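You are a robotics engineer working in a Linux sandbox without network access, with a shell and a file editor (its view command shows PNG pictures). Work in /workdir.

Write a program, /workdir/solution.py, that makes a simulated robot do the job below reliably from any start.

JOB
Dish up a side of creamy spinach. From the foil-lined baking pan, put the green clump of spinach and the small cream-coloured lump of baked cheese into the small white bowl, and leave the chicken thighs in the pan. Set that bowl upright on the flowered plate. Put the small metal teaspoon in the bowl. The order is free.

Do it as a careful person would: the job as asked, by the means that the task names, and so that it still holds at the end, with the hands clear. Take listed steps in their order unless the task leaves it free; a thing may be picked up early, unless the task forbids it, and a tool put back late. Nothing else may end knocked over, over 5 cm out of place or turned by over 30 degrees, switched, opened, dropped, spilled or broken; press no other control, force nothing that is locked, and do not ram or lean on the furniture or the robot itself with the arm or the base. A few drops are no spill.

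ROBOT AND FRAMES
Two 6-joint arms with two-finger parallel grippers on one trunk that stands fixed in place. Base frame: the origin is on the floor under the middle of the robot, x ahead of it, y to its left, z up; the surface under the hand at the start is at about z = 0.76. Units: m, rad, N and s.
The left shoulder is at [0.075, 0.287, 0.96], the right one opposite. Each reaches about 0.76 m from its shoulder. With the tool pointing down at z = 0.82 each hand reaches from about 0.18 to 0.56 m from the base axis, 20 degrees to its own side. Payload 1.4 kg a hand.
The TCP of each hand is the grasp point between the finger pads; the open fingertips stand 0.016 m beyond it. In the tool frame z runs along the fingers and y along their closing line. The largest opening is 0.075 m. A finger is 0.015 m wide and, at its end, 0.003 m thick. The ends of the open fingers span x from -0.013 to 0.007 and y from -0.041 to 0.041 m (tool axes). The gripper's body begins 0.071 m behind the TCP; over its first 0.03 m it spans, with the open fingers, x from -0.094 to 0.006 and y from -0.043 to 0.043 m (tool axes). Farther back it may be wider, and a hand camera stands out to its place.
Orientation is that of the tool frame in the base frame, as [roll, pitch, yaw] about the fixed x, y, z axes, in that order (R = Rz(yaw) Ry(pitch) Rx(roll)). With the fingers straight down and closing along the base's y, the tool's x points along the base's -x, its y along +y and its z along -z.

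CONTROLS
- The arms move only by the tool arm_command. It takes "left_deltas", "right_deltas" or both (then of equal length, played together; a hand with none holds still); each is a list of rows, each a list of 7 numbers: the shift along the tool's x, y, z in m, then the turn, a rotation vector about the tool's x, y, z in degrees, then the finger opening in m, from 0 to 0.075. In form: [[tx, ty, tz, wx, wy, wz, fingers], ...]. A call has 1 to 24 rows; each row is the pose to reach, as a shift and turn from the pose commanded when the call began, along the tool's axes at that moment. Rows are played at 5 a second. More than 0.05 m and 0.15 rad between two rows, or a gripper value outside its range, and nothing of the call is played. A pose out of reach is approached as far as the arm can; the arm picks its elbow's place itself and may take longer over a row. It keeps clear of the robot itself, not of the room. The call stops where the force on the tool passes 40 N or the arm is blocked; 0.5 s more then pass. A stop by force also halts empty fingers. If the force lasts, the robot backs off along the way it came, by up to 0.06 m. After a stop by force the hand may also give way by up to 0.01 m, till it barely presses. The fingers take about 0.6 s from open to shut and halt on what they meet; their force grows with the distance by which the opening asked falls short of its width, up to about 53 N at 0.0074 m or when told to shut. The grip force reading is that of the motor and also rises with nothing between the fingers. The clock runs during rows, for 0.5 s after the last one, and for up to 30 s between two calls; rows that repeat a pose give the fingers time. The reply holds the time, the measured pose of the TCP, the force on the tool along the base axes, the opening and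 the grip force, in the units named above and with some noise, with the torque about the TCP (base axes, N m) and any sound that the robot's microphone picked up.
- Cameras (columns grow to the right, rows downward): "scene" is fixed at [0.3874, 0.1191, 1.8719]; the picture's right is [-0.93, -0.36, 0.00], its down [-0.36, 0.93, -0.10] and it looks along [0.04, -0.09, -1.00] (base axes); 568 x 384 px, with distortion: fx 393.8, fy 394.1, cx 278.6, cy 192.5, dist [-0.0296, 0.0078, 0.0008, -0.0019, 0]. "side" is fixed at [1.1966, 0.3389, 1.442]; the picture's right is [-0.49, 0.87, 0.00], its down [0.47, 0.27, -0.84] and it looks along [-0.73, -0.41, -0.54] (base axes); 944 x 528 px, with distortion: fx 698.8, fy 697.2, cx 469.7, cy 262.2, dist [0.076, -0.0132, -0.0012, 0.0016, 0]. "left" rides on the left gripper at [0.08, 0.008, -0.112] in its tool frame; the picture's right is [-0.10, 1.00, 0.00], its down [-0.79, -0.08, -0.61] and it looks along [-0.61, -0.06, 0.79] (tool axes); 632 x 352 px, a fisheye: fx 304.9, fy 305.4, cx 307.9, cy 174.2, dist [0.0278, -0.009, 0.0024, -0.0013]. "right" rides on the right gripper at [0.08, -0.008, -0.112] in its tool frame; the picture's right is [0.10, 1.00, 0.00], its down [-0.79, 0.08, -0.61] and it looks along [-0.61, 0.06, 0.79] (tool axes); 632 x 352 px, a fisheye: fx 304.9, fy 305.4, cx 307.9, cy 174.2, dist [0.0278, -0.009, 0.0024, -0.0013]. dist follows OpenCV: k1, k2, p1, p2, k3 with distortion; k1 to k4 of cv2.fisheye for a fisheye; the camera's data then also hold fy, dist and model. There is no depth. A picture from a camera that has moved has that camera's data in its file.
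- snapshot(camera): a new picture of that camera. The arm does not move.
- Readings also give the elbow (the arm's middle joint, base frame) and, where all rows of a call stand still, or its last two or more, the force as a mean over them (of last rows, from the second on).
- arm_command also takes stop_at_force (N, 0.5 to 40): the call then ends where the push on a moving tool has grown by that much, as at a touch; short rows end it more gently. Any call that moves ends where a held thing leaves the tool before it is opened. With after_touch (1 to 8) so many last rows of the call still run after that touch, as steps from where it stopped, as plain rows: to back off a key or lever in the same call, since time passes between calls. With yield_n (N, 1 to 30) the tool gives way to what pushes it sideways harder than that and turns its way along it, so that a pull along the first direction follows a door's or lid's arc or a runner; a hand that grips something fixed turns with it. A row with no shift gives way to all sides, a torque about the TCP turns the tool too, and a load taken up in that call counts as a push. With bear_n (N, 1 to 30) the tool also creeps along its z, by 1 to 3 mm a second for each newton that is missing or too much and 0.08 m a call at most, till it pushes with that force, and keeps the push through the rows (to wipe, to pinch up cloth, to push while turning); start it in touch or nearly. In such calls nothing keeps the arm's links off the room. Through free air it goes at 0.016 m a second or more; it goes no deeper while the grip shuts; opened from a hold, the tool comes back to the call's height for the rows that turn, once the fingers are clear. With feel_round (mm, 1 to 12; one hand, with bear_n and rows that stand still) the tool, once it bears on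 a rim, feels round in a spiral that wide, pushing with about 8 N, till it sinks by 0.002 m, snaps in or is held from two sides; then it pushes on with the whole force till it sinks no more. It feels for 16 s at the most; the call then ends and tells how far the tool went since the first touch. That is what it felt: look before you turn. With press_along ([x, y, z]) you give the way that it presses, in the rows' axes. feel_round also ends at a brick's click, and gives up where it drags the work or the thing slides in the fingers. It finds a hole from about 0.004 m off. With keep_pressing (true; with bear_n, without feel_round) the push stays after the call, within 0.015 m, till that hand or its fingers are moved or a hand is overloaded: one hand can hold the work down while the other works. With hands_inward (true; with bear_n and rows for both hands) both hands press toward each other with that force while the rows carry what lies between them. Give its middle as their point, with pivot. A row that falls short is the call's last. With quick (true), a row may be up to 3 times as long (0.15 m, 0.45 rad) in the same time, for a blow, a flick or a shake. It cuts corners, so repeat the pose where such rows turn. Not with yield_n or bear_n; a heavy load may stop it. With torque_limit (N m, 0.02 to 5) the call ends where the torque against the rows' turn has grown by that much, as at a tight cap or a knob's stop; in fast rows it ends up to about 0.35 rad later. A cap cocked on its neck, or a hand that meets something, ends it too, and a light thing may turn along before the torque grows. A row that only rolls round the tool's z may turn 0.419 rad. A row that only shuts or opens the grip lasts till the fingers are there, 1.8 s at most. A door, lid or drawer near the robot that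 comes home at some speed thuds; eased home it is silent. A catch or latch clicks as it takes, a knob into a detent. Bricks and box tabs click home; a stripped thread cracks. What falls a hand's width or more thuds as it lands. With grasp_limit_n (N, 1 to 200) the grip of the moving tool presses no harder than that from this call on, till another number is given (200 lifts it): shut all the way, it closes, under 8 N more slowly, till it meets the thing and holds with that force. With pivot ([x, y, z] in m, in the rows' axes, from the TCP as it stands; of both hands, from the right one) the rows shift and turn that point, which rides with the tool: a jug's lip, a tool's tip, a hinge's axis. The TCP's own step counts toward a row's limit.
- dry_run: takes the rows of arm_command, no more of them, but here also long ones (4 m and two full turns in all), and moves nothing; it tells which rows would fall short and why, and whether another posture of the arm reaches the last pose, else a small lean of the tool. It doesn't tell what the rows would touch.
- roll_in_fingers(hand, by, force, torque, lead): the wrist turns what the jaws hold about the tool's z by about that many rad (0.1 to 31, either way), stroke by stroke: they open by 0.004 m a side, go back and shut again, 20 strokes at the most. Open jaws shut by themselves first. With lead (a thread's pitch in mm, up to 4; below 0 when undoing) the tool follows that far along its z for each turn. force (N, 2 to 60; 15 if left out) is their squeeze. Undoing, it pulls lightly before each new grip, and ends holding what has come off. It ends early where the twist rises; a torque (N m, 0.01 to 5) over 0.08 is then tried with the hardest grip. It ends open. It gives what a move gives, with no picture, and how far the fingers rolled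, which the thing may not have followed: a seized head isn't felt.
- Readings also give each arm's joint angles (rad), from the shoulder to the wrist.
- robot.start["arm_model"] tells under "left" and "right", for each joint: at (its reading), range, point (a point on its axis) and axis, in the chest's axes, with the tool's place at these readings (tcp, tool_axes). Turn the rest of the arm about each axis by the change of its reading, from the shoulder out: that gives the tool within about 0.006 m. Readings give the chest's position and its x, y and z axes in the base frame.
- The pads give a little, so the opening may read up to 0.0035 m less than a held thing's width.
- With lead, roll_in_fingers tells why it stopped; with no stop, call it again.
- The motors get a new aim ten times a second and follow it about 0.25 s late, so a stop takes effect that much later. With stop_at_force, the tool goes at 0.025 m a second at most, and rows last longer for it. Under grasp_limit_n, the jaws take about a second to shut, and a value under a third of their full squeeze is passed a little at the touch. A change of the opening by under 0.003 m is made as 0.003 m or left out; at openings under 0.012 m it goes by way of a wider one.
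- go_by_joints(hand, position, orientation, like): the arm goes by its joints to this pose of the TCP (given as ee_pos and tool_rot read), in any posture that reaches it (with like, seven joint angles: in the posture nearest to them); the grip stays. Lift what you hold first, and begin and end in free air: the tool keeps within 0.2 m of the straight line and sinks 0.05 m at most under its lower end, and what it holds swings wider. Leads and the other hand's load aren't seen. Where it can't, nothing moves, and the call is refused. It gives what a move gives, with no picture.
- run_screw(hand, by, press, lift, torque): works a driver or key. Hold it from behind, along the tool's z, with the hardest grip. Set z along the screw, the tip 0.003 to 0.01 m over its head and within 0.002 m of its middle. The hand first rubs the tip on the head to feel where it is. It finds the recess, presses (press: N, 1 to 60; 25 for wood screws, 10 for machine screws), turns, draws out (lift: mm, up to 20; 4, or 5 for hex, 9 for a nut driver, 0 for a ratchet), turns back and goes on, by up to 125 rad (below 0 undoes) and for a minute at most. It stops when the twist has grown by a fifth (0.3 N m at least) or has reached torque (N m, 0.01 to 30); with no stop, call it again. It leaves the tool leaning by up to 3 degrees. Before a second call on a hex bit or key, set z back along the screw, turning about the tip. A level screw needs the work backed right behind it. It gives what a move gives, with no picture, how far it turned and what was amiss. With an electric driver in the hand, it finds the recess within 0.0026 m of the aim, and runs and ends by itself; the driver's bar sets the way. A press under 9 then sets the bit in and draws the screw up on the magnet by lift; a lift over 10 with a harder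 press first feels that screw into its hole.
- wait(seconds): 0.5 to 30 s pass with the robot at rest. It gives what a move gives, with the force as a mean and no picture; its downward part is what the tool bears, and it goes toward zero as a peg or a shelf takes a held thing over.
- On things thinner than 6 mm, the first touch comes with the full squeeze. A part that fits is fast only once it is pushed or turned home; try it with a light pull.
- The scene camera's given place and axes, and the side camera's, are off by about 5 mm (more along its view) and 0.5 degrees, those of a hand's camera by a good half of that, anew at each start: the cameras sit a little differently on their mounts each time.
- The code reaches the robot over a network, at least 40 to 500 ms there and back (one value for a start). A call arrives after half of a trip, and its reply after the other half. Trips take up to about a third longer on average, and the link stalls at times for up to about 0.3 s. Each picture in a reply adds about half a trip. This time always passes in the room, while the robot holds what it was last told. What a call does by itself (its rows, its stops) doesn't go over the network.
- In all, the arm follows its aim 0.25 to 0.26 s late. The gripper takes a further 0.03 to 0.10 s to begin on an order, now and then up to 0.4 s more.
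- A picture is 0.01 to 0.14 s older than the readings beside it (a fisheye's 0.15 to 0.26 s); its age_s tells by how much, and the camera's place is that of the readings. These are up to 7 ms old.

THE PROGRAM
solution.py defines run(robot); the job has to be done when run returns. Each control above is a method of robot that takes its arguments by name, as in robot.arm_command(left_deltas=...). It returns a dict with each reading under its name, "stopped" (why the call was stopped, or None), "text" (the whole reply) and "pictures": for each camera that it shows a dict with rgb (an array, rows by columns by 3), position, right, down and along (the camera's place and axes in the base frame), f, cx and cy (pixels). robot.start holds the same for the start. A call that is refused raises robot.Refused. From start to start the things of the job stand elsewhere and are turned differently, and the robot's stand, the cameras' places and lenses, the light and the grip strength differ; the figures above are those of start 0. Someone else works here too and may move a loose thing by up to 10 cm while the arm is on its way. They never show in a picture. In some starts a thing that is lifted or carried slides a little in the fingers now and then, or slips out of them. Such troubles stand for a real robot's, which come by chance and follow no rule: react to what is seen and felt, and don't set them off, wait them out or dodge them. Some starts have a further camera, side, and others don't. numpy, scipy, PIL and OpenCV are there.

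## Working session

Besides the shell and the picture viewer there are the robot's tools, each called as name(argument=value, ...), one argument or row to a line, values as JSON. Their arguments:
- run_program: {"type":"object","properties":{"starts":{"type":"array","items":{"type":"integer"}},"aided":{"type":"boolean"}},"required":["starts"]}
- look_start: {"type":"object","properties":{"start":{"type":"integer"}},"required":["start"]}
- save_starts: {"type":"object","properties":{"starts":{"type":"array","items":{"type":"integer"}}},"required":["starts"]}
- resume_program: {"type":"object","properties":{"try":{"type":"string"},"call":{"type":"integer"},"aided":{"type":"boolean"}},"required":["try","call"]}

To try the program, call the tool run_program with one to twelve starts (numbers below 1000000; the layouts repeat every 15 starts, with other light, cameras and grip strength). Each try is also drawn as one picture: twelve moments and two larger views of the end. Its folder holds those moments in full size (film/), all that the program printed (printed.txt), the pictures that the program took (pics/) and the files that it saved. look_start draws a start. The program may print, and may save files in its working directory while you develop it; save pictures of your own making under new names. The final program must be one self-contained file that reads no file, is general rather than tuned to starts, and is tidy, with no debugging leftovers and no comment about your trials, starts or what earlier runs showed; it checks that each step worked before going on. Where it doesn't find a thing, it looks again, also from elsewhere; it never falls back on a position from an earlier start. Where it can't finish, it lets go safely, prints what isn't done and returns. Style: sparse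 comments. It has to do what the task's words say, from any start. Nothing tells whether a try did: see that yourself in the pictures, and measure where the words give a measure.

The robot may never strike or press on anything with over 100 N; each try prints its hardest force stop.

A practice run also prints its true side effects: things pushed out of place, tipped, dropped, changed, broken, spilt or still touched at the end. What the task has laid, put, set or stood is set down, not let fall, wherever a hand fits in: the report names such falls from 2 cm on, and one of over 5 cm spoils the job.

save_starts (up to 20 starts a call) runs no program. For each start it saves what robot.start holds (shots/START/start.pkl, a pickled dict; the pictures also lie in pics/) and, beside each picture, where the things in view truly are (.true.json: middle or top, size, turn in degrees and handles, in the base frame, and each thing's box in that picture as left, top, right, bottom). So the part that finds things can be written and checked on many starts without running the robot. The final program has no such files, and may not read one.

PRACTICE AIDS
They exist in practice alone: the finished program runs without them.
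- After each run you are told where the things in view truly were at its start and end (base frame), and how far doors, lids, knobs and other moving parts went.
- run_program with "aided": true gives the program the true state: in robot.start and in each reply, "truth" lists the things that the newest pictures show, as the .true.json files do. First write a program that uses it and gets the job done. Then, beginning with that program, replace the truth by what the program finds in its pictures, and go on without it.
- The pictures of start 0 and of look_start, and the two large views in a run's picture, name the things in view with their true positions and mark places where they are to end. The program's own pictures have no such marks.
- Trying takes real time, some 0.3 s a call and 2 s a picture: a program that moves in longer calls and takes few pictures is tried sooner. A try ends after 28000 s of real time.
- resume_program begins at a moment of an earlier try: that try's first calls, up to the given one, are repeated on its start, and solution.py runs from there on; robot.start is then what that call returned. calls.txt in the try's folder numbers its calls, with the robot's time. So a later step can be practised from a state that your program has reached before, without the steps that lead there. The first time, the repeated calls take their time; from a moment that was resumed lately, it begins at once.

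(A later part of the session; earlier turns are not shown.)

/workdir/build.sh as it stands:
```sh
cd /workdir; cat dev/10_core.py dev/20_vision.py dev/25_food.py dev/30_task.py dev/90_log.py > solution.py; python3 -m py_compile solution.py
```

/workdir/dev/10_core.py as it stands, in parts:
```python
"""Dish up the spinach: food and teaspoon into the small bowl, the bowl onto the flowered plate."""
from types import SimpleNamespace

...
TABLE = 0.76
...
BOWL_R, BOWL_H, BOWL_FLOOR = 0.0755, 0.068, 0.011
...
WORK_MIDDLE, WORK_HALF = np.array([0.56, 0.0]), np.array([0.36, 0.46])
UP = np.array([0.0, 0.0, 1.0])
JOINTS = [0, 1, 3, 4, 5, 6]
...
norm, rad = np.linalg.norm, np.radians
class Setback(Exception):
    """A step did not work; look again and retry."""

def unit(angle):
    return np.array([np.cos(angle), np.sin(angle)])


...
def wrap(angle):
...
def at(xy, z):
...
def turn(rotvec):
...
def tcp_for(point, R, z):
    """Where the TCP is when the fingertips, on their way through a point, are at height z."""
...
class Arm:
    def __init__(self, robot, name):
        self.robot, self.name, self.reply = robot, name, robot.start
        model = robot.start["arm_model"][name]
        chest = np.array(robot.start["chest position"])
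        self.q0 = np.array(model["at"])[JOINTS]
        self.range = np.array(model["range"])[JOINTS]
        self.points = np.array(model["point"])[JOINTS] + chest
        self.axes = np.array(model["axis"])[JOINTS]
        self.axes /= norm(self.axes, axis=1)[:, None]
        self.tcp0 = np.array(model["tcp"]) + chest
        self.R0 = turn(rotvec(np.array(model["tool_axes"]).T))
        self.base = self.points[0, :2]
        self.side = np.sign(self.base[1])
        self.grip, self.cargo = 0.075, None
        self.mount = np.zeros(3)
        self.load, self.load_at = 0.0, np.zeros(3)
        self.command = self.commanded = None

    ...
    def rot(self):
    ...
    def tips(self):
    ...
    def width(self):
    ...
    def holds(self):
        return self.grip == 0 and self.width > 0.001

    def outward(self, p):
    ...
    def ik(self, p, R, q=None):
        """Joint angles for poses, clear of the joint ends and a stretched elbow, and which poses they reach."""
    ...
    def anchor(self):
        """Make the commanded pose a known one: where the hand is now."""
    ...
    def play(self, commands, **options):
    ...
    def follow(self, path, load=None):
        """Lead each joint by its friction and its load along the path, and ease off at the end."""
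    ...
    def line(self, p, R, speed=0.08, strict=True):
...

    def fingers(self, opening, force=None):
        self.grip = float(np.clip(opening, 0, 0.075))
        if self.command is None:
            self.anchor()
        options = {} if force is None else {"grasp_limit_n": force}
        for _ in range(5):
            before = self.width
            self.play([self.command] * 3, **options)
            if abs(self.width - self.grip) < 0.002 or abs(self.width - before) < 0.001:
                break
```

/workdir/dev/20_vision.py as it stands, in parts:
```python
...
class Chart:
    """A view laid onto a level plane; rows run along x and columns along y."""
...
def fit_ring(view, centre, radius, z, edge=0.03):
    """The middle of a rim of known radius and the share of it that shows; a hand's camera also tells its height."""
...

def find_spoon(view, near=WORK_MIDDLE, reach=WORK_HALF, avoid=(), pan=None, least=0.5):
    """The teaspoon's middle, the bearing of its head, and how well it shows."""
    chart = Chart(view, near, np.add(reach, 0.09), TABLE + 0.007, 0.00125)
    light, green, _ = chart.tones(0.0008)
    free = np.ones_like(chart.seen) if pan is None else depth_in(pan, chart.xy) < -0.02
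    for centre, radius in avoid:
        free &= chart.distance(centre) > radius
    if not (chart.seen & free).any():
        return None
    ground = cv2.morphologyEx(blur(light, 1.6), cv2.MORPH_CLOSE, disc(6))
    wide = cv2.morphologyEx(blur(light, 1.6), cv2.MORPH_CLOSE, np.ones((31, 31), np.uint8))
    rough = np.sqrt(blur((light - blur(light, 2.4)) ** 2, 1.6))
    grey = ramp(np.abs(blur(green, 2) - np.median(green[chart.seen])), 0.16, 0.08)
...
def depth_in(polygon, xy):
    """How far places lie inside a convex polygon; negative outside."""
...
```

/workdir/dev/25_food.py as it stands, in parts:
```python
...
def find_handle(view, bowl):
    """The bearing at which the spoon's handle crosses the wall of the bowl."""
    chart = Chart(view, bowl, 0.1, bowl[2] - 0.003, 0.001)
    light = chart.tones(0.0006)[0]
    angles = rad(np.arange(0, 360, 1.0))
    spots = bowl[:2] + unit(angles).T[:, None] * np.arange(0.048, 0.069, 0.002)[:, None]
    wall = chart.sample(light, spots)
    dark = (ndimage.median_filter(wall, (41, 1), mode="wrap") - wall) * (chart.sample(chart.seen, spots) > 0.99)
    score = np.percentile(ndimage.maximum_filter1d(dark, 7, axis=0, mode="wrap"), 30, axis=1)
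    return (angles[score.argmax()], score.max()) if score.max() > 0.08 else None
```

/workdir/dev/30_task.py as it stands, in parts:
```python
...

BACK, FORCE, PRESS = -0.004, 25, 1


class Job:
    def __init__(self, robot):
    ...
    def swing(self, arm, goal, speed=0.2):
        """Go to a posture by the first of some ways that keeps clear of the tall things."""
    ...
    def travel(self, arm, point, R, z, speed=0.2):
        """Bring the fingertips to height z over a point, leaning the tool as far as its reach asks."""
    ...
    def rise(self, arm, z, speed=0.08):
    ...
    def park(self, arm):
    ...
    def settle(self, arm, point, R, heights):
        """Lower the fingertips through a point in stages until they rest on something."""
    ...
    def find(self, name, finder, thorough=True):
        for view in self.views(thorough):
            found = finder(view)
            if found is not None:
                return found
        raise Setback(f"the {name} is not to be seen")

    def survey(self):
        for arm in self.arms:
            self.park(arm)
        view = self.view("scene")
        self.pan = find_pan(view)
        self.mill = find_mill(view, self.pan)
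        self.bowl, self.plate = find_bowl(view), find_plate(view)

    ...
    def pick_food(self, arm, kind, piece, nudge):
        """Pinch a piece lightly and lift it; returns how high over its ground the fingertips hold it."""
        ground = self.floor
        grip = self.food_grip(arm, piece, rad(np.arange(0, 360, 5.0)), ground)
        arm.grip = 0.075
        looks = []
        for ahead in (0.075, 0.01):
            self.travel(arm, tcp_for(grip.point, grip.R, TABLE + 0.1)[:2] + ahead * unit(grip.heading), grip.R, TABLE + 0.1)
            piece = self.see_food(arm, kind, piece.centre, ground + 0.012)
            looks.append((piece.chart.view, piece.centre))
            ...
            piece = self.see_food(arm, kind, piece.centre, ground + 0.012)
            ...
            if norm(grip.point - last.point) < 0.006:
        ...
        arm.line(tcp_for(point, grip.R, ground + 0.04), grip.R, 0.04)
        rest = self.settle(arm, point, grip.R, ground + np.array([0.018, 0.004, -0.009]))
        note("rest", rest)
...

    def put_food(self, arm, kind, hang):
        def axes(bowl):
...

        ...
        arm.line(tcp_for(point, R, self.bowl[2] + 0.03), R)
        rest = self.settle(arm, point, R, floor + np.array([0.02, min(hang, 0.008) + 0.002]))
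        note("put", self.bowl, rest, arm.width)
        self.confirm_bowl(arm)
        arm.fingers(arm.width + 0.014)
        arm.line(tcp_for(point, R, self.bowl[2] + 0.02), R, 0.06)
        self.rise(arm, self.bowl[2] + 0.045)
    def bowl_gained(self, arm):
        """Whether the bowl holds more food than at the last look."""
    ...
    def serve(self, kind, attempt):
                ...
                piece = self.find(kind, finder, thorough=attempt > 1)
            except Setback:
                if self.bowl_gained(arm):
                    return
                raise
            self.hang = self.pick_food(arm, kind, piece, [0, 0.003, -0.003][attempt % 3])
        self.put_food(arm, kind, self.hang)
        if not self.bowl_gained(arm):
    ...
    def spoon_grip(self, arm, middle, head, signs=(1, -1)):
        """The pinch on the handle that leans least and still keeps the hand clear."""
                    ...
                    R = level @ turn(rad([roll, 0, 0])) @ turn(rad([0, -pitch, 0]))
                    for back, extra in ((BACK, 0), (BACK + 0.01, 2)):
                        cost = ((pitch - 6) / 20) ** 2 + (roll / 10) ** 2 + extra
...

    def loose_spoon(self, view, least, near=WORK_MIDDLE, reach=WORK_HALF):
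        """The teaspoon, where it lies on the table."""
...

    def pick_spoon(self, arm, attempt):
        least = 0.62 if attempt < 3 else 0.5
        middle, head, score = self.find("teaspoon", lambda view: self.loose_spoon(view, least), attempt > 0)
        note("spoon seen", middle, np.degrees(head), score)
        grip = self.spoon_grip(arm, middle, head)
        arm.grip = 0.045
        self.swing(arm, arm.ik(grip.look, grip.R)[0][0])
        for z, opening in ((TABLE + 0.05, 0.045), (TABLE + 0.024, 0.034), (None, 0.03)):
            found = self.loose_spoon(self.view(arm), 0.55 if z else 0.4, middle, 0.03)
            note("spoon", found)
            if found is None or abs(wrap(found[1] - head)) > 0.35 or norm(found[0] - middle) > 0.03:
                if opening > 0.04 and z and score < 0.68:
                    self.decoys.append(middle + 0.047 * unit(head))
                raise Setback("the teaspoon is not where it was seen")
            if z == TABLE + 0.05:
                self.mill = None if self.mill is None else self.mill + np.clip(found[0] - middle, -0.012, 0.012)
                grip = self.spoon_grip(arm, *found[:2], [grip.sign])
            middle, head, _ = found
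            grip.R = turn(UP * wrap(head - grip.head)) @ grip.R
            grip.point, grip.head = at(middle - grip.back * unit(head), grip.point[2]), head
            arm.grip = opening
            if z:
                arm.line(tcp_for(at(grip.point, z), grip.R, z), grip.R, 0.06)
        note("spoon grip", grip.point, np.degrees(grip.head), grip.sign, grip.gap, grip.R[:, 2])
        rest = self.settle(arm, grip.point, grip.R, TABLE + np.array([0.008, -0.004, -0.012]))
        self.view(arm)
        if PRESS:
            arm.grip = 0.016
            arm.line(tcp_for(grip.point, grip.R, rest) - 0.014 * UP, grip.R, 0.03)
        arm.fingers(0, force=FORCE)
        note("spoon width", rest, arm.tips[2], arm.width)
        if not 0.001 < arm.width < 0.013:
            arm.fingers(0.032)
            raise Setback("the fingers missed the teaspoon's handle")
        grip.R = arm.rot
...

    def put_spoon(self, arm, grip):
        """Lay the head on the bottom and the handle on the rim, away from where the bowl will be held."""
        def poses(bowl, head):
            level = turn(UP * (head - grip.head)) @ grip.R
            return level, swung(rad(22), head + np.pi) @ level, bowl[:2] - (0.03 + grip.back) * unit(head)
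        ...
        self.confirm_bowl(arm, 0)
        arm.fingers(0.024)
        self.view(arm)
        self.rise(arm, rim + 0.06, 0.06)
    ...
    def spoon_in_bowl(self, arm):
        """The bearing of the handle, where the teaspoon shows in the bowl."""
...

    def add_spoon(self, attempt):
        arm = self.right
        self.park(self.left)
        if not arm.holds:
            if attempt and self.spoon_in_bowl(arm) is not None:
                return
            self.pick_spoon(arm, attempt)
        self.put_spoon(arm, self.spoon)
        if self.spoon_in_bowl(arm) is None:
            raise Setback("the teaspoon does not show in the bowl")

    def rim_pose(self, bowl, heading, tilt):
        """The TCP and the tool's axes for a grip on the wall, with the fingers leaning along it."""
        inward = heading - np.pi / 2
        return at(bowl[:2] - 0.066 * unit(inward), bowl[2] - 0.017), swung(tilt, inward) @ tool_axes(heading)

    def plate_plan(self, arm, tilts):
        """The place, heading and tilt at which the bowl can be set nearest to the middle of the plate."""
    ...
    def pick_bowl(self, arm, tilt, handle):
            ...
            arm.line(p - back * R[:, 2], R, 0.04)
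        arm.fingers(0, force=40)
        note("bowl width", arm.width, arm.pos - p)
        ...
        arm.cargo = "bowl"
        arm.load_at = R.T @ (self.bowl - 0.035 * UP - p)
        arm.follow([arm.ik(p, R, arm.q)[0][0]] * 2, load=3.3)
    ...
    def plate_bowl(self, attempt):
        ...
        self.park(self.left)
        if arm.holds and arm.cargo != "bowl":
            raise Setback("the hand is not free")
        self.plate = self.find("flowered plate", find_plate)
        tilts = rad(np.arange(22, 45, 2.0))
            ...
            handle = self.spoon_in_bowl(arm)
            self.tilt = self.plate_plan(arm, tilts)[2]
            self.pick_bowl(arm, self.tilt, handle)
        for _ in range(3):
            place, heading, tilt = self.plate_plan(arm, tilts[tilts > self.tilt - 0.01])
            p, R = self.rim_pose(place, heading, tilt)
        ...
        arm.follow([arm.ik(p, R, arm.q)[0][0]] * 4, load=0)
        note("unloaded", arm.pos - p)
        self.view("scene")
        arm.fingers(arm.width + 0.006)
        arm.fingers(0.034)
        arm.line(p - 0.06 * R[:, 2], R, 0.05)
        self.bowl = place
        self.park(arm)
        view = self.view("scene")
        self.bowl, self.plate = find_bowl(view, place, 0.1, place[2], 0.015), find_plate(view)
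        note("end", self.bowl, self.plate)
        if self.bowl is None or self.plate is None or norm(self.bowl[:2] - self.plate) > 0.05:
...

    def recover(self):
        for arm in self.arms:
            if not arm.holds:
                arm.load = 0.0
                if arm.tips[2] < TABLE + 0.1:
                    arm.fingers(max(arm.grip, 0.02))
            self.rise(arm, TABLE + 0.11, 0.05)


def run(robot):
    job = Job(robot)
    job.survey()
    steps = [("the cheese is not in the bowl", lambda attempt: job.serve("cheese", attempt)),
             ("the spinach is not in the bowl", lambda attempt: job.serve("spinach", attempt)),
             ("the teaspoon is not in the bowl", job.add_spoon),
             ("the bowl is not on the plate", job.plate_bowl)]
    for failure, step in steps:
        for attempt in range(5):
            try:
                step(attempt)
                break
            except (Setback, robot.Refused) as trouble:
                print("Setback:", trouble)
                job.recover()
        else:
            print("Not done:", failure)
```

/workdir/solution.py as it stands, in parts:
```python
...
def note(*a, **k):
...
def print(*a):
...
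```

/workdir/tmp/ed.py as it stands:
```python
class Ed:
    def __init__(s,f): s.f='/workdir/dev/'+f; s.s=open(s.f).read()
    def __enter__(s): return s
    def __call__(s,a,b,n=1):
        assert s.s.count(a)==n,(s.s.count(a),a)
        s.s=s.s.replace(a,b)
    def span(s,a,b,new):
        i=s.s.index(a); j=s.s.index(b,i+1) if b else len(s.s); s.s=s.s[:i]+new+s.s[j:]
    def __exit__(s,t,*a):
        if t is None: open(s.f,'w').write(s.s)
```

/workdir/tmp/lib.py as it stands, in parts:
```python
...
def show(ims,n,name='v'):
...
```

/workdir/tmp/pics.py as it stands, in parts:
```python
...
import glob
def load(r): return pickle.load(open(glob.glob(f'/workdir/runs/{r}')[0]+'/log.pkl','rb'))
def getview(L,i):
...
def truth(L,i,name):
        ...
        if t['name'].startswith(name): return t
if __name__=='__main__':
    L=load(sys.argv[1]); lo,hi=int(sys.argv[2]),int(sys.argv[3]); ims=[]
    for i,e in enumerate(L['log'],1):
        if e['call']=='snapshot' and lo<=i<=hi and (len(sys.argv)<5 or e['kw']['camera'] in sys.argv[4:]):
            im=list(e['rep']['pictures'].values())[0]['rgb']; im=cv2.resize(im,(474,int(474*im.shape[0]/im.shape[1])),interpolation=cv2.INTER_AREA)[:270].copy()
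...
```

View /workdir/tmp/v.png

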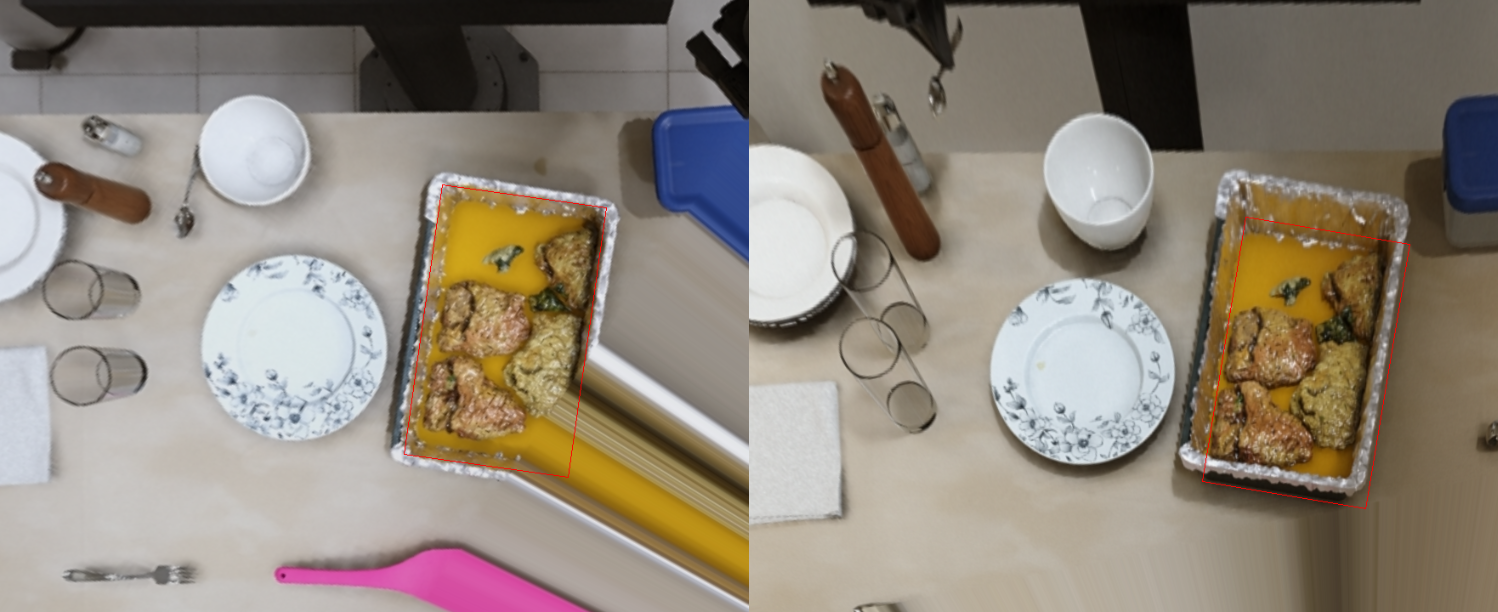

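```bash
cd /workdir; cat > tmp/p3.py <<'EOF'
import sys; sys.path.insert(0,'tmp')
from ed import Ed
with Ed('10_core.py') as r:
    r("UP = np.array", "RIGHT_MIDDLE, RIGHT_HALF = np.array([0.44, -0.2]), np.array([0.2, 0.3])\nUP = np.array")
    r("self.grip, self.cargo = 0.075, None", "self.grip, self.cargo = 0.075, None")
    r("""        return self.grip == 0 and self.width > 0.001
""", """        return self.cargo is not None and self.grip == 0 and self.width > 0.001
""")
    r('''def unit(angle):''', '''class Unseen(Setback):
    """No camera shows the thing that is looked for."""


def unit(angle):''')
    r.span("    def fingers(", None, '''    def fingers(self, opening, force=None):
        self.grip = float(np.clip(opening, 0, 0.075))
        if self.command is None:
            self.anchor()
        options = {} if force is None else {"grasp_limit_n": force}
        for _ in range(5):
            before = self.width
            self.play([self.command] * 3, **options)
            if abs(self.width - self.grip) < 0.002 or abs(self.width - before) < 0.001:
                break

    def pinch(self, name, force, widths, **facts):
        """Shut the fingers and keep what they hold, if it is of the right width."""
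        opening = self.grip
        self.fingers(0, force)
        note("width", name, self.tips[2], self.width)
        if not widths[0] < self.width < widths[1]:
            self.fingers(opening)
            raise Setback(f"the fingers missed the {name}")
        self.cargo = SimpleNamespace(name=name, pos=self.pos, rot=self.rot, **facts)

    def release(self, opening):
        if not self.holds:
            raise Setback("the hand has lost its load")
        self.cargo = None
        self.fingers(opening)

    def withdraw(self, distance, speed=0.05):
        self.line(self.pos - distance * self.rot[:, 2], self.rot, speed, strict=False)
''')
with Ed('20_vision.py') as r:
    r("def find_spoon(view, near=WORK_MIDDLE, reach=WORK_HALF, avoid=(), pan=None, least=0.5):", "def find_spoon(view, near, reach, avoid=(), pan=None, least=0.5):")
    r("depth_in(pan, chart.xy) < -0.02", "depth_in(pan, chart.xy) < -0.045")
with Ed('30_task.py') as r:
    r("BACK, FORCE, PRESS = -0.004, 25, 1\n\n\n", "")
    r("for back, extra in ((BACK, 0), (BACK + 0.01, 2)):", "for back, extra in ((-0.005, 0), (0.005, 2)):")
    r('raise Setback(f"the {name} is not to be seen")', 'raise Unseen(f"the {name} is not to be seen")')
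    r.span('        rest = self.settle(arm, point, grip.R, ground + np.array([0.018, 0.004, -0.009]))', '    def put_food(', '''        rest = self.settle(arm, point, grip.R, np.r_[np.arange(ground + 0.018, self.floor, -0.014), self.floor - 0.009])
        note("rest", rest)
        self.view(arm)
        if rest > ground + 0.019:
            raise Setback(f"the fingers did not get down beside the {kind}")
        arm.pinch(kind, 3, (0.002, 0.05))
        if kind == "cheese" and abs(rest - TABLE) < 0.014:
            self.floor = rest
        arm.cargo.hang = np.clip(rest - self.floor, 0, 0.008) if ground < TABLE + 0.015 else 0.0
        arm.line(tcp_for(point, grip.R, ground + 0.05), grip.R, 0.05)
        self.rise(arm, TABLE + BOWL_H + 0.04)
        if not arm.holds:
            raise Setback(f"the {kind} slipped out")

''')
    r('"""Pinch a piece lightly and lift it; returns how high over its ground the fingertips hold it."""', '"""Pinch a piece lightly and lift it."""')
    r("def put_food(self, arm, kind, hang):", "def put_food(self, arm):")
    r("min(hang, 0.008) + 0.002", "arm.cargo.hang + 0.002")
    r("        arm.fingers(arm.width + 0.014)\n", "        arm.release(arm.width + 0.014)\n")
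    r("""            except Setback:
                if self.bowl_gained(arm):
                    return
                raise
            self.hang = self.pick_food(arm, kind, piece, [0, 0.003, -0.003][attempt % 3])
        self.put_food(arm, kind, self.hang)""", """            except Unseen:
                if self.bowl_gained(arm):
                    return
                raise
            self.pick_food(arm, kind, piece, [0, 0.003, -0.003][attempt % 3])
        self.put_food(arm)""")
    r("def loose_spoon(self, view, least, near=WORK_MIDDLE, reach=WORK_HALF):", "def loose_spoon(self, view, least, near=RIGHT_MIDDLE, reach=RIGHT_HALF):")
    r.span("    def pick_spoon(", "    def put_spoon(", '''    def pick_spoon(self, arm, attempt):
        least = 0.6 if attempt < 2 else 0.5
        middle, head, score = self.find("teaspoon", lambda view: self.loose_spoon(view, least), attempt > 0)
        note("spoon seen", middle, np.degrees(head), score)
        grip = self.spoon_grip(arm, middle, head)
        arm.grip = 0.045
        self.swing(arm, arm.ik(grip.look, grip.R)[0][0])
        for stage, (z, opening) in enumerate([(0.05, 0.045), (0.024, 0.034), (None, 0.028)]):
            view = self.view(arm)
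            found = self.loose_spoon(view, 0.4 if stage else 0.5, middle, 0.03)
            note("spoon", found)
            if found is None or abs(wrap(found[1] - head)) > 0.35 or norm(found[0] - middle) > 0.03:
                if stage == 0 and score < 0.68:
                    self.decoys = self.decoys[-1:] + [middle + 0.047 * unit(head)]
                raise Setback("the teaspoon is not where it was seen")
            if stage == 0:
                self.mill = None if self.mill is None else self.mill + np.clip(found[0] - middle, -0.012, 0.012)
                grip = self.spoon_grip(arm, *found[:2], [grip.sign])
            middle, head, _ = found
            grip.R = turn(UP * wrap(head - grip.head)) @ grip.R
            grip.point, grip.head = at(middle - grip.back * unit(head), grip.point[2]), head
            arm.grip = opening
            if z:
                arm.line(tcp_for(at(grip.point, TABLE + z), grip.R, TABLE + z), grip.R, 0.06)
        note("spoon grip", grip.point, np.degrees(grip.head), grip.sign, grip.gap, grip.R[:, 2])
        rest = self.settle(arm, grip.point, grip.R, TABLE + np.array([0.008, -0.004, -0.012]))
        # A fingertip that bears on the table sticks there, and the other one would roll the spoon over.
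        arm.line(tcp_for(grip.point, grip.R, rest + 0.0005), grip.R)
        self.view(arm)
        arm.pinch("teaspoon", 25, (0.001, 0.013), head=head, back=grip.back)
        arm.line(tcp_for(at(grip.point, TABLE + 0.03), grip.R, TABLE + 0.03), grip.R, 0.04)
        arm.line(tcp_for(at(grip.point, TABLE + 0.1), grip.R, TABLE + 0.1), grip.R)

''')
    r("def put_spoon(self, arm, grip):", "def put_spoon(self, arm):")
    r('''        def poses(bowl, head):
            level = turn(UP * (head - grip.head)) @ grip.R''', '''        grip = arm.cargo

        def poses(bowl, head):
            level = turn(UP * (head - grip.head)) @ grip.rot''')
    r("        arm.fingers(0.024)\n", "        arm.release(0.024)\n")
    r.span("    def add_spoon(", "    def rim_pose(", '''    def add_spoon(self, attempt):
        arm = self.right
        self.park(self.left)
        if not arm.holds:
            try:
                self.pick_spoon(arm, attempt)
            except Unseen:
                if self.spoon_in_bowl(arm) is not None:
                    return
                raise
        self.put_spoon(arm)
        if self.spoon_in_bowl(arm) is None:
            raise Setback("the teaspoon does not show in the bowl")

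''')
    r.span("        arm.fingers(0, force=40)", "        arm.load_at =", '''        arm.pinch("bowl", 40, (0.003, 0.022), tilt=tilt)
''')
    r("""        if arm.holds and arm.cargo != "bowl":
            raise Setback("the hand is not free")
""", "")
    r("""            self.tilt = self.plate_plan(arm, tilts)[2]
            self.pick_bowl(arm, self.tilt, handle)
""", """            self.pick_bowl(arm, self.plate_plan(arm, tilts)[2], handle)
""")
    r("tilts[tilts > self.tilt - 0.01]", "tilts[tilts > arm.cargo.tilt - 0.01]")
    r("        arm.fingers(arm.width + 0.006)\n", "        arm.release(arm.width + 0.006)\n")
    r("        self.bowl = place\n        self.park(arm)\n", "        self.bowl = place\n        self.view(arm)\n        self.park(arm)\n        if 'side' in self.cameras: self.view('side')\n")
    r.span("    def recover(", None, '''    def recover(self):
        """Free the hands from where they got stuck."""
        for arm in self.arms:
            with suppress(Setback, self.robot.Refused):
                if not arm.holds:
                    arm.cargo, arm.load = None, 0.0
                    arm.fingers(max(arm.grip, min(arm.width + 0.018, 0.034)))
                elif arm.cargo.name == "bowl":
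                    continue
                if arm.tips[2] < TABLE + 0.085:
                    arm.withdraw(0.04)
                self.rise(arm, TABLE + 0.11, 0.05)

    def put_back(self, arm):
        """Set down what a hand still holds where it was taken from."""
        cargo = arm.cargo
        with suppress(Setback, self.robot.Refused):
            if cargo.name != "bowl":
                self.travel(arm, cargo.pos, cargo.rot, TABLE + 0.11)
            arm.line(cargo.pos + 0.03 * UP, cargo.rot, 0.06, strict=False)
            arm.line(cargo.pos, cargo.rot, 0.03, strict=False)
            arm.follow([arm.q] * 3, load=0)
        with suppress(Setback, self.robot.Refused):
            arm.release(arm.width + 0.018)
        self.recover()

    def attempt(self, step):
        for attempt in range(6):
            try:
                step(attempt)
                return True
            except (Setback, self.robot.Refused) as trouble:
                print("Setback:", trouble)
                self.recover()
        for arm in self.arms:
            if arm.holds:
                self.put_back(arm)
        return False


def run(robot):
    job = Job(robot)
    job.attempt(job.survey)
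    steps = [("the cheese is not in the bowl", lambda attempt: job.serve("cheese", attempt)),
             ("the spinach is not in the bowl", lambda attempt: job.serve("spinach", attempt)),
             ("the teaspoon is not in the bowl", job.add_spoon),
             ("the bowl is not on the plate", job.plate_bowl)]
    for failure, step in steps:
        if not job.attempt(step):
            print("Not done:", failure)
''')
    r("def survey(self):", "def survey(self, attempt):")
with Ed('10_core.py') as r:
    r("from types import SimpleNamespace", "from contextlib import suppress\nfrom types import SimpleNamespace")
with Ed('25_food.py') as r:
    r("if score.max() > 0.08 else None", "if score.max() > 0.14 else None")
EOF
python3 tmp/p3.py && sh build.sh && python3 -c "import ast;ast.parse(open('solution.py').read())"
```

```text
(no output)
```

run_program(
  starts=[1,2,3,4,5,8],
  aided=true,
)

```text
start 1: the program ran to its end; ended at 424 s after 265 calls; force stops 0; side effects: none; picture: runs/013_start1/film.png
truly, at the start (base frame, m): lump of baked cheese with spinach middle [0.491, 0.197, 0.769]; small bowl middle [0.348, -0.139, 0.794], turned 90.0 degrees; spinach clump middle [0.556, 0.259, 0.772]; flowered plate middle [0.619, -0.103, 0.771], turned 90.0 degrees; teaspoon middle [0.39, -0.259, 0.767], turned -9.0 degrees; pepper mill middle [0.41, -0.345, 0.85], turned 90.0 degrees; salt shaker middle [0.32, -0.35, 0.804], turned 90.0 degrees; tumbler middle [0.54, -0.37, 0.806], turned 90.0 degrees; baked chicken thigh middle [0.5, 0.295, 0.776]; baked chicken thigh middle [0.582, 0.171, 0.776]; foil-lined baking pan middle [0.598, 0.202, 0.788], turned -10.0 degrees
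truly, at the end (base frame, m): lump of baked cheese with spinach middle [0.617, -0.101, 0.78]; small bowl middle [0.619, -0.115, 0.8], turned 79.0 degrees; spinach clump middle [0.629, -0.131, 0.782]; flowered plate middle [0.619, -0.103, 0.771], turned 90.0 degrees; teaspoon middle [0.622, -0.1, 0.817], turned -75.0 degrees; lid middle [0.36, 0.51, 0.821], turned 94.0 degrees; salt shaker middle [0.32, -0.35, 0.804], turned 90.0 degrees; pepper mill middle [0.41, -0.345, 0.85], turned 90.0 degrees; food box middle [0.36, 0.51, 0.791], turned 94.0 degrees; dinner plate middle [0.43, -0.55, 0.779], turned 90.0 degrees; dinner plate middle [0.43, -0.55, 0.772], turned 90.0 degrees; water jug middle [0.365, 0.715, 0.865], turned -100.0 degrees; tumbler middle [0.54, -0.37, 0.806], turned 90.0 degrees; baked chicken thigh middle [0.5, 0.295, 0.776]; trivet middle [0.555, 0.685, 0.769], turned 90.0 degrees; tumbler middle [0.655, -0.36, 0.806], turned 90.0 degrees
[87] Setback: the right arm was stopped: stopped in row 5 (right hand): the held thing left the tool; the commanded pose is now the measured one
[153] Setback: the bowl does not show on the plate
[175] Setback: the bowl is not to be seen
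[197] Setback: the bowl is not to be seen
[219] Setback: the bowl is not to be seen
[241] Setback: the bowl is not to be seen
[263] Setback: the bowl is not to be seen
[265] Not done: the bowl is not on the plate

start 2: the program ran to its end; ended at 308 s after 157 calls; force stops 0; side effects: none; picture: runs/013_start2/film.png
truly, at the start (base frame, m): lump of baked cheese with spinach middle [0.441, 0.197, 0.769]; small bowl middle [0.293, -0.096, 0.794], turned -171.0 degrees; spinach clump middle [0.506, 0.259, 0.772]; flowered plate middle [0.712, -0.114, 0.771], turned -88.0 degrees; teaspoon middle [0.333, -0.259, 0.767], turned 10.0 degrees; pepper mill middle [0.36, -0.345, 0.85], turned 90.0 degrees; salt shaker middle [0.27, -0.35, 0.804], turned 90.0 degrees; baked chicken thigh middle [0.45, 0.295, 0.776]; baked chicken thigh middle [0.532, 0.171, 0.776]; tumbler middle [0.49, -0.37, 0.806], turned 90.0 degrees; foil-lined baking pan middle [0.548, 0.201, 0.788], turned -10.0 degrees; tumbler middle [0.605, -0.36, 0.806], turned 90.0 degrees
truly, at the end (base frame, m): lump of baked cheese with spinach middle [0.75, -0.109, 0.781]; small bowl middle [0.743, -0.128, 0.8], turned 150.0 degrees; spinach clump middle [0.742, -0.137, 0.783]; flowered plate middle [0.762, -0.12, 0.771], turned -98.0 degrees; teaspoon middle [0.756, -0.113, 0.816], turned -103.0 degrees; lid middle [0.31, 0.51, 0.821], turned 94.0 degrees; pepper mill middle [0.36, -0.345, 0.85], turned 90.0 degrees; food box middle [0.31, 0.51, 0.791], turned 94.0 degrees; salt shaker middle [0.27, -0.35, 0.804], turned 90.0 degrees; dinner plate middle [0.38, -0.55, 0.779], turned 90.0 degrees; dinner plate middle [0.38, -0.55, 0.772], turned 90.0 degrees;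 water jug middle [0.315, 0.715, 0.865], turned -100.0 degrees; tumbler middle [0.49, -0.37, 0.806], turned 90.0 degrees; baked chicken thigh middle [0.451, 0.295, 0.776]; trivet middle [0.505, 0.685, 0.769], turned 90.0 degrees; tumbler middle [0.605, -0.36, 0.806], turned 90.0 degrees
[55] Setback: the left arm was stopped: stopped in row 7 (left hand): the held thing left the tool; the commanded pose is now the measured one

start 3: the program ran to its end; ended at 287 s after 152 calls; force stops 0; side effects: none; picture: runs/013_start3/film.png
truly, at the start (base frame, m): lump of baked cheese with spinach middle [0.491, 0.197, 0.769]; small bowl middle [0.466, -0.053, 0.794], turned -177.0 degrees; spinach clump middle [0.556, 0.259, 0.772]; flowered plate middle [0.717, -0.129, 0.771], turned 7.0 degrees; teaspoon middle [0.464, -0.209, 0.767], turned 128.0 degrees; salt shaker middle [0.32, -0.35, 0.804], turned 90.0 degrees; pepper mill middle [0.41, -0.345, 0.85], turned 90.0 degrees; baked chicken thigh middle [0.5, 0.295, 0.776]; baked chicken thigh middle [0.582, 0.171, 0.776]; foil-lined baking pan middle [0.598, 0.201, 0.788], turned -10.0 degrees; tumbler middle [0.54, -0.37, 0.806], turned 90.0 degrees
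truly, at the end (base frame, m): lump of baked cheese with spinach middle [0.718, -0.128, 0.78]; small bowl middle [0.727, -0.141, 0.8], turned 159.0 degrees; spinach clump middle [0.731, -0.159, 0.783]; flowered plate middle [0.717, -0.129, 0.771], turned 7.0 degrees; teaspoon middle [0.737, -0.158, 0.815], turned 106.0 degrees; lid middle [0.36, 0.51, 0.821], turned 94.0 degrees; salt shaker middle [0.32, -0.35, 0.804], turned 90.0 degrees; pepper mill middle [0.41, -0.345, 0.85], turned 90.0 degrees; food box middle [0.36, 0.51, 0.791], turned 94.0 degrees; dinner plate middle [0.43, -0.55, 0.779], turned 90.0 degrees; dinner plate middle [0.43, -0.55, 0.772], turned 90.0 degrees; water jug middle [0.365, 0.715, 0.865], turned -100.0 degrees; tumbler middle [0.54, -0.37, 0.806], turned 90.0 degrees; baked chicken thigh middle [0.498, 0.296, 0.776]; trivet middle [0.555, 0.685, 0.769], turned 90.0 degrees; tumbler middle [0.655, -0.36, 0.806], turned 90.0 degrees
[54] Setback: the left arm was stopped: stopped in row 4 (left hand): the held thing left the tool; the commanded pose is now the measured one

start 4: the program ran to its end; ended at 833 s after 490 calls; force stops 0; side effects: none; picture: runs/013_start4/film.png
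truly, at the start (base frame, m): lump of baked cheese with spinach middle [0.541, 0.197, 0.769]; small bowl middle [0.44, -0.05, 0.794], turned 90.0 degrees; spinach clump middle [0.606, 0.26, 0.772]; flowered plate middle [0.716, -0.138, 0.771], turned 96.0 degrees; teaspoon middle [0.362, -0.213, 0.767], turned 65.0 degrees; salt shaker middle [0.37, -0.35, 0.804], turned 90.0 degrees; pepper mill middle [0.46, -0.345, 0.85], turned 90.0 degrees; baked chicken thigh middle [0.55, 0.295, 0.776]; baked chicken thigh middle [0.632, 0.171, 0.776]; tumbler middle [0.59, -0.37, 0.806], turned 90.0 degrees; lid middle [0.41, 0.51, 0.821], turned 94.0 degrees; foil-lined baking pan middle [0.648, 0.202, 0.788], turned -10.0 degrees
truly, at the end (base frame, m): lump of baked cheese with spinach middle [0.704, -0.118, 0.78]; small bowl middle [0.704, -0.133, 0.8], turned 54.0 degrees; spinach clump middle [0.708, -0.148, 0.783]; flowered plate middle [0.716, -0.138, 0.771], turned 96.0 degrees; teaspoon middle [0.705, -0.152, 0.815], turned 103.0 degrees; lid middle [0.41, 0.51, 0.821], turned 94.0 degrees; salt shaker middle [0.37, -0.35, 0.804], turned 90.0 degrees; food box middle [0.41, 0.51, 0.791], turned 94.0 degrees; pepper mill middle [0.461, -0.344, 0.85], turned 88.0 degrees; dinner plate middle [0.48, -0.55, 0.779], turned 90.0 degrees; water jug middle [0.415, 0.715, 0.865], turned -100.0 degrees; dinner plate middle [0.48, -0.55, 0.772], turned 90.0 degrees; tumbler middle [0.59, -0.37, 0.806], turned 90.0 degrees; baked chicken thigh middle [0.548, 0.297, 0.776]
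[135] Setback: the bowl does not show on the plate
[209] Setback: the hand's camera does not find the bowl
[295] Setback: the bowl is not to be seen
[369] Setback: the hand's camera does not find the bowl
[447] Setback: the hand's camera does not find the bowl
[488] Setback: the bowl is not to be seen
[490] Not done: the bowl is not on the plate

start 5: the program ran to its end; ended at 992 s after 417 calls; force stops 0; side effects: none; picture: runs/013_start5/film.png
truly, at the start (base frame, m): lump of baked cheese with spinach middle [0.541, 0.197, 0.769]; small bowl middle [0.409, -0.083, 0.794], turned 59.0 degrees; spinach clump middle [0.606, 0.259, 0.772]; flowered plate middle [0.669, -0.103, 0.771], turned 90.0 degrees; teaspoon middle [0.48, -0.22, 0.767], turned -180.0 degrees; salt shaker middle [0.37, -0.35, 0.804], turned 90.0 degrees; pepper mill middle [0.46, -0.345, 0.85], turned 90.0 degrees; baked chicken thigh middle [0.55, 0.295, 0.776]
truly, at the end (base frame, m): lump of baked cheese with spinach middle [0.67, -0.091, 0.78]; small bowl middle [0.673, -0.107, 0.8], turned 38.0 degrees; spinach clump middle [0.683, -0.122, 0.783]; flowered plate middle [0.669, -0.103, 0.771], turned 90.0 degrees; teaspoon middle [0.693, -0.11, 0.815], turned 165.0 degrees; lid middle [0.41, 0.51, 0.821], turned 94.0 degrees; food box middle [0.41, 0.51, 0.791], turned 94.0 degrees; tumbler middle [0.705, -0.36, 0.806], turned 90.0 degrees; baked chicken thigh middle [0.75, 0.146, 0.776]; baked chicken thigh middle [0.632, 0.171, 0.776]; tumbler middle [0.588, -0.371, 0.806], turned 83.0 degrees; foil-lined baking pan middle [0.648, 0.201, 0.788], turned -10.0 degrees; pepper mill middle [0.46, -0.345, 0.85], turned 90.0 degrees; water jug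 middle [0.415, 0.715, 0.865], turned -100.0 degrees; baked chicken thigh middle [0.699, 0.259, 0.775]; pink serving spoon middle [1.0, 0.02, 0.772], turned 90.0 degrees
[41] Setback: the spinach is not where it was seen
[106] Setback: the teaspoon does not show in the bowl
[114] Setback: the teaspoon is not where it was seen
[122] Setback: the teaspoon is not where it was seen
[131] Setback: the teaspoon is not where it was seen
[142] Setback: the teaspoon is not where it was seen
[153] Setback: the teaspoon is not where it was seen
[156] Not done: the teaspoon is not in the bowl
[185] Setback: the bowl does not show on the plate
[236] Setback: the hand's camera does not find the bowl
[290] Setback: the hand's camera does not find the bowl
[327] Setback: the hand's camera does not find the bowl
[372] Setback: the hand's camera does not find the bowl
[415] Setback: the hand's camera does not find the bowl
[417] Not done: the bowl is not on the plate

start 8: the program ran to its end; ended at 237 s after 132 calls; force stops 0; side effects: none; picture: runs/013_start8/film.png
truly, at the start (base frame, m): lump of baked cheese with spinach middle [0.541, 0.247, 0.769]; small bowl middle [0.44, -0.014, 0.794], turned -97.0 degrees; spinach clump middle [0.606, 0.309, 0.772]; flowered plate middle [0.669, -0.053, 0.771], turned 90.0 degrees; teaspoon middle [0.38, -0.192, 0.767], turned -43.0 degrees; salt shaker middle [0.37, -0.3, 0.804], turned 90.0 degrees; pepper mill middle [0.46, -0.295, 0.85], turned 90.0 degrees
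truly, at the end (base frame, m): lump of baked cheese with spinach middle [0.694, -0.054, 0.78]; small bowl middle [0.697, -0.07, 0.8], turned -122.0 degrees; spinach clump middle [0.706, -0.082, 0.782]; flowered plate middle [0.707, -0.063, 0.771], turned 79.0 degrees; teaspoon middle [0.698, -0.05, 0.815], turned -106.0 degrees; lid middle [0.41, 0.56, 0.821], turned 94.0 degrees; food box middle [0.41, 0.56, 0.791], turned 94.0 degrees; salt shaker middle [0.37, -0.3, 0.804], turned 90.0 degrees; pepper mill middle [0.46, -0.295, 0.85], turned 90.0 degrees; dinner plate middle [0.48, -0.5, 0.779], turned 90.0 degrees; dinner plate middle [0.48, -0.5, 0.772], turned 90.0 degrees; baked chicken thigh middle [0.55, 0.345, 0.776]; water jug middle [0.415, 0.765, 0.865], turned -100.0 degrees; tumbler middle [0.59, -0.32, 0.806], turned 90.0 degrees
```

```bash
cd /workdir; cat > tmp/e9.py <<'EOF'
import sys; sys.path.insert(0,'/workdir/tmp')
from pics import *
import os
def cases(pats):
    for pat in pats:
      for r in sorted(glob.glob('/workdir/runs/'+pat+'*')):
        L=load(r.split('/')[-1])
        ends=[i for i,a,k in L['notes'] if a[0]=='end']
        un=[i for i,a,k in L['notes'] if a[0]=='unloaded']
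        if not ends: continue
        idx=[i for i in range(un[0]+2,ends[0]+1) if L['log'][i-1]['call']=='snapshot']
        yield r.split('/')[-1],L,idx
if __name__=='__main__':
    rows=[]
    for name,L,idx in cases(sys.argv[1:]):
        row=[np.zeros((220,220,3),np.uint8)]*3
        for i in idx:
            v=getview(L,i); cam=L['log'][i-1]['kw']['camera']; b=np.array(truth(L,i,'small bowl')['centre']); b[2]+=.034
            ch=Chart(v,b,.11,b[2],.001); im=np.uint8(ch.rgb)[:220,:220].copy()
            f,s=fit_ring(v,b,BOWL_R,b[2],.015); cv2.putText(im,f'{name[4:]} {s:.2f}',(2,14),0,.5,(255,0,0),1)
            row[['right','scene','side'].index(cam)]=im
        rows.append(np.vstack(row))
    cv2.imwrite('tmp/v.png',np.hstack(rows)[...,::-1])
EOF
python3 tmp/e9.py 013 008_start7; cp tmp/v.png tmp/v1.png; cat > tmp/e10.py <<'EOF'
import sys; sys.path.insert(0,'/workdir/tmp')
from pics import *
def cases(pats,n=2):
    for pat in pats:
      for r in sorted(glob.glob('/workdir/runs/'+pat+'*')):
        L=load(r.split('/')[-1]); k=0
        for j,(i,a,kw) in enumerate(L['notes']):
            if a[0]=='handle' and k<n:
                k+=1; yield r.split('/')[-1],L,i,L['notes'][j-1][1][2],a[1]
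if __name__=='__main__':
    ims=[]
    for name,L,i,b,h in cases(sys.argv[1:],1):
        v=getview(L,i); im=np.uint8(Chart(v,b,.12,b[2],.0008).rgb)[:300,:300].copy()
        cv2.putText(im,f'{name[4:]} {i} {h and round(float(h[1]),2)}',(2,14),0,.5,(255,0,0),1); ims.append(im)
    show(ims,5)
EOF
python3 tmp/e10.py 013 008; python3 -c "
import cv2,numpy as np
a,b=cv2.imread('tmp/v1.png'),cv2.imread('tmp/v.png'); w=max(a.shape[1],b.shape[1])
cv2.imwrite('tmp/v.png',np.vstack([np.pad(x,((0,0),(0,w-x.shape[1]),(0,0))) for x in (a,b)]))"
```

```text
(no output)
```

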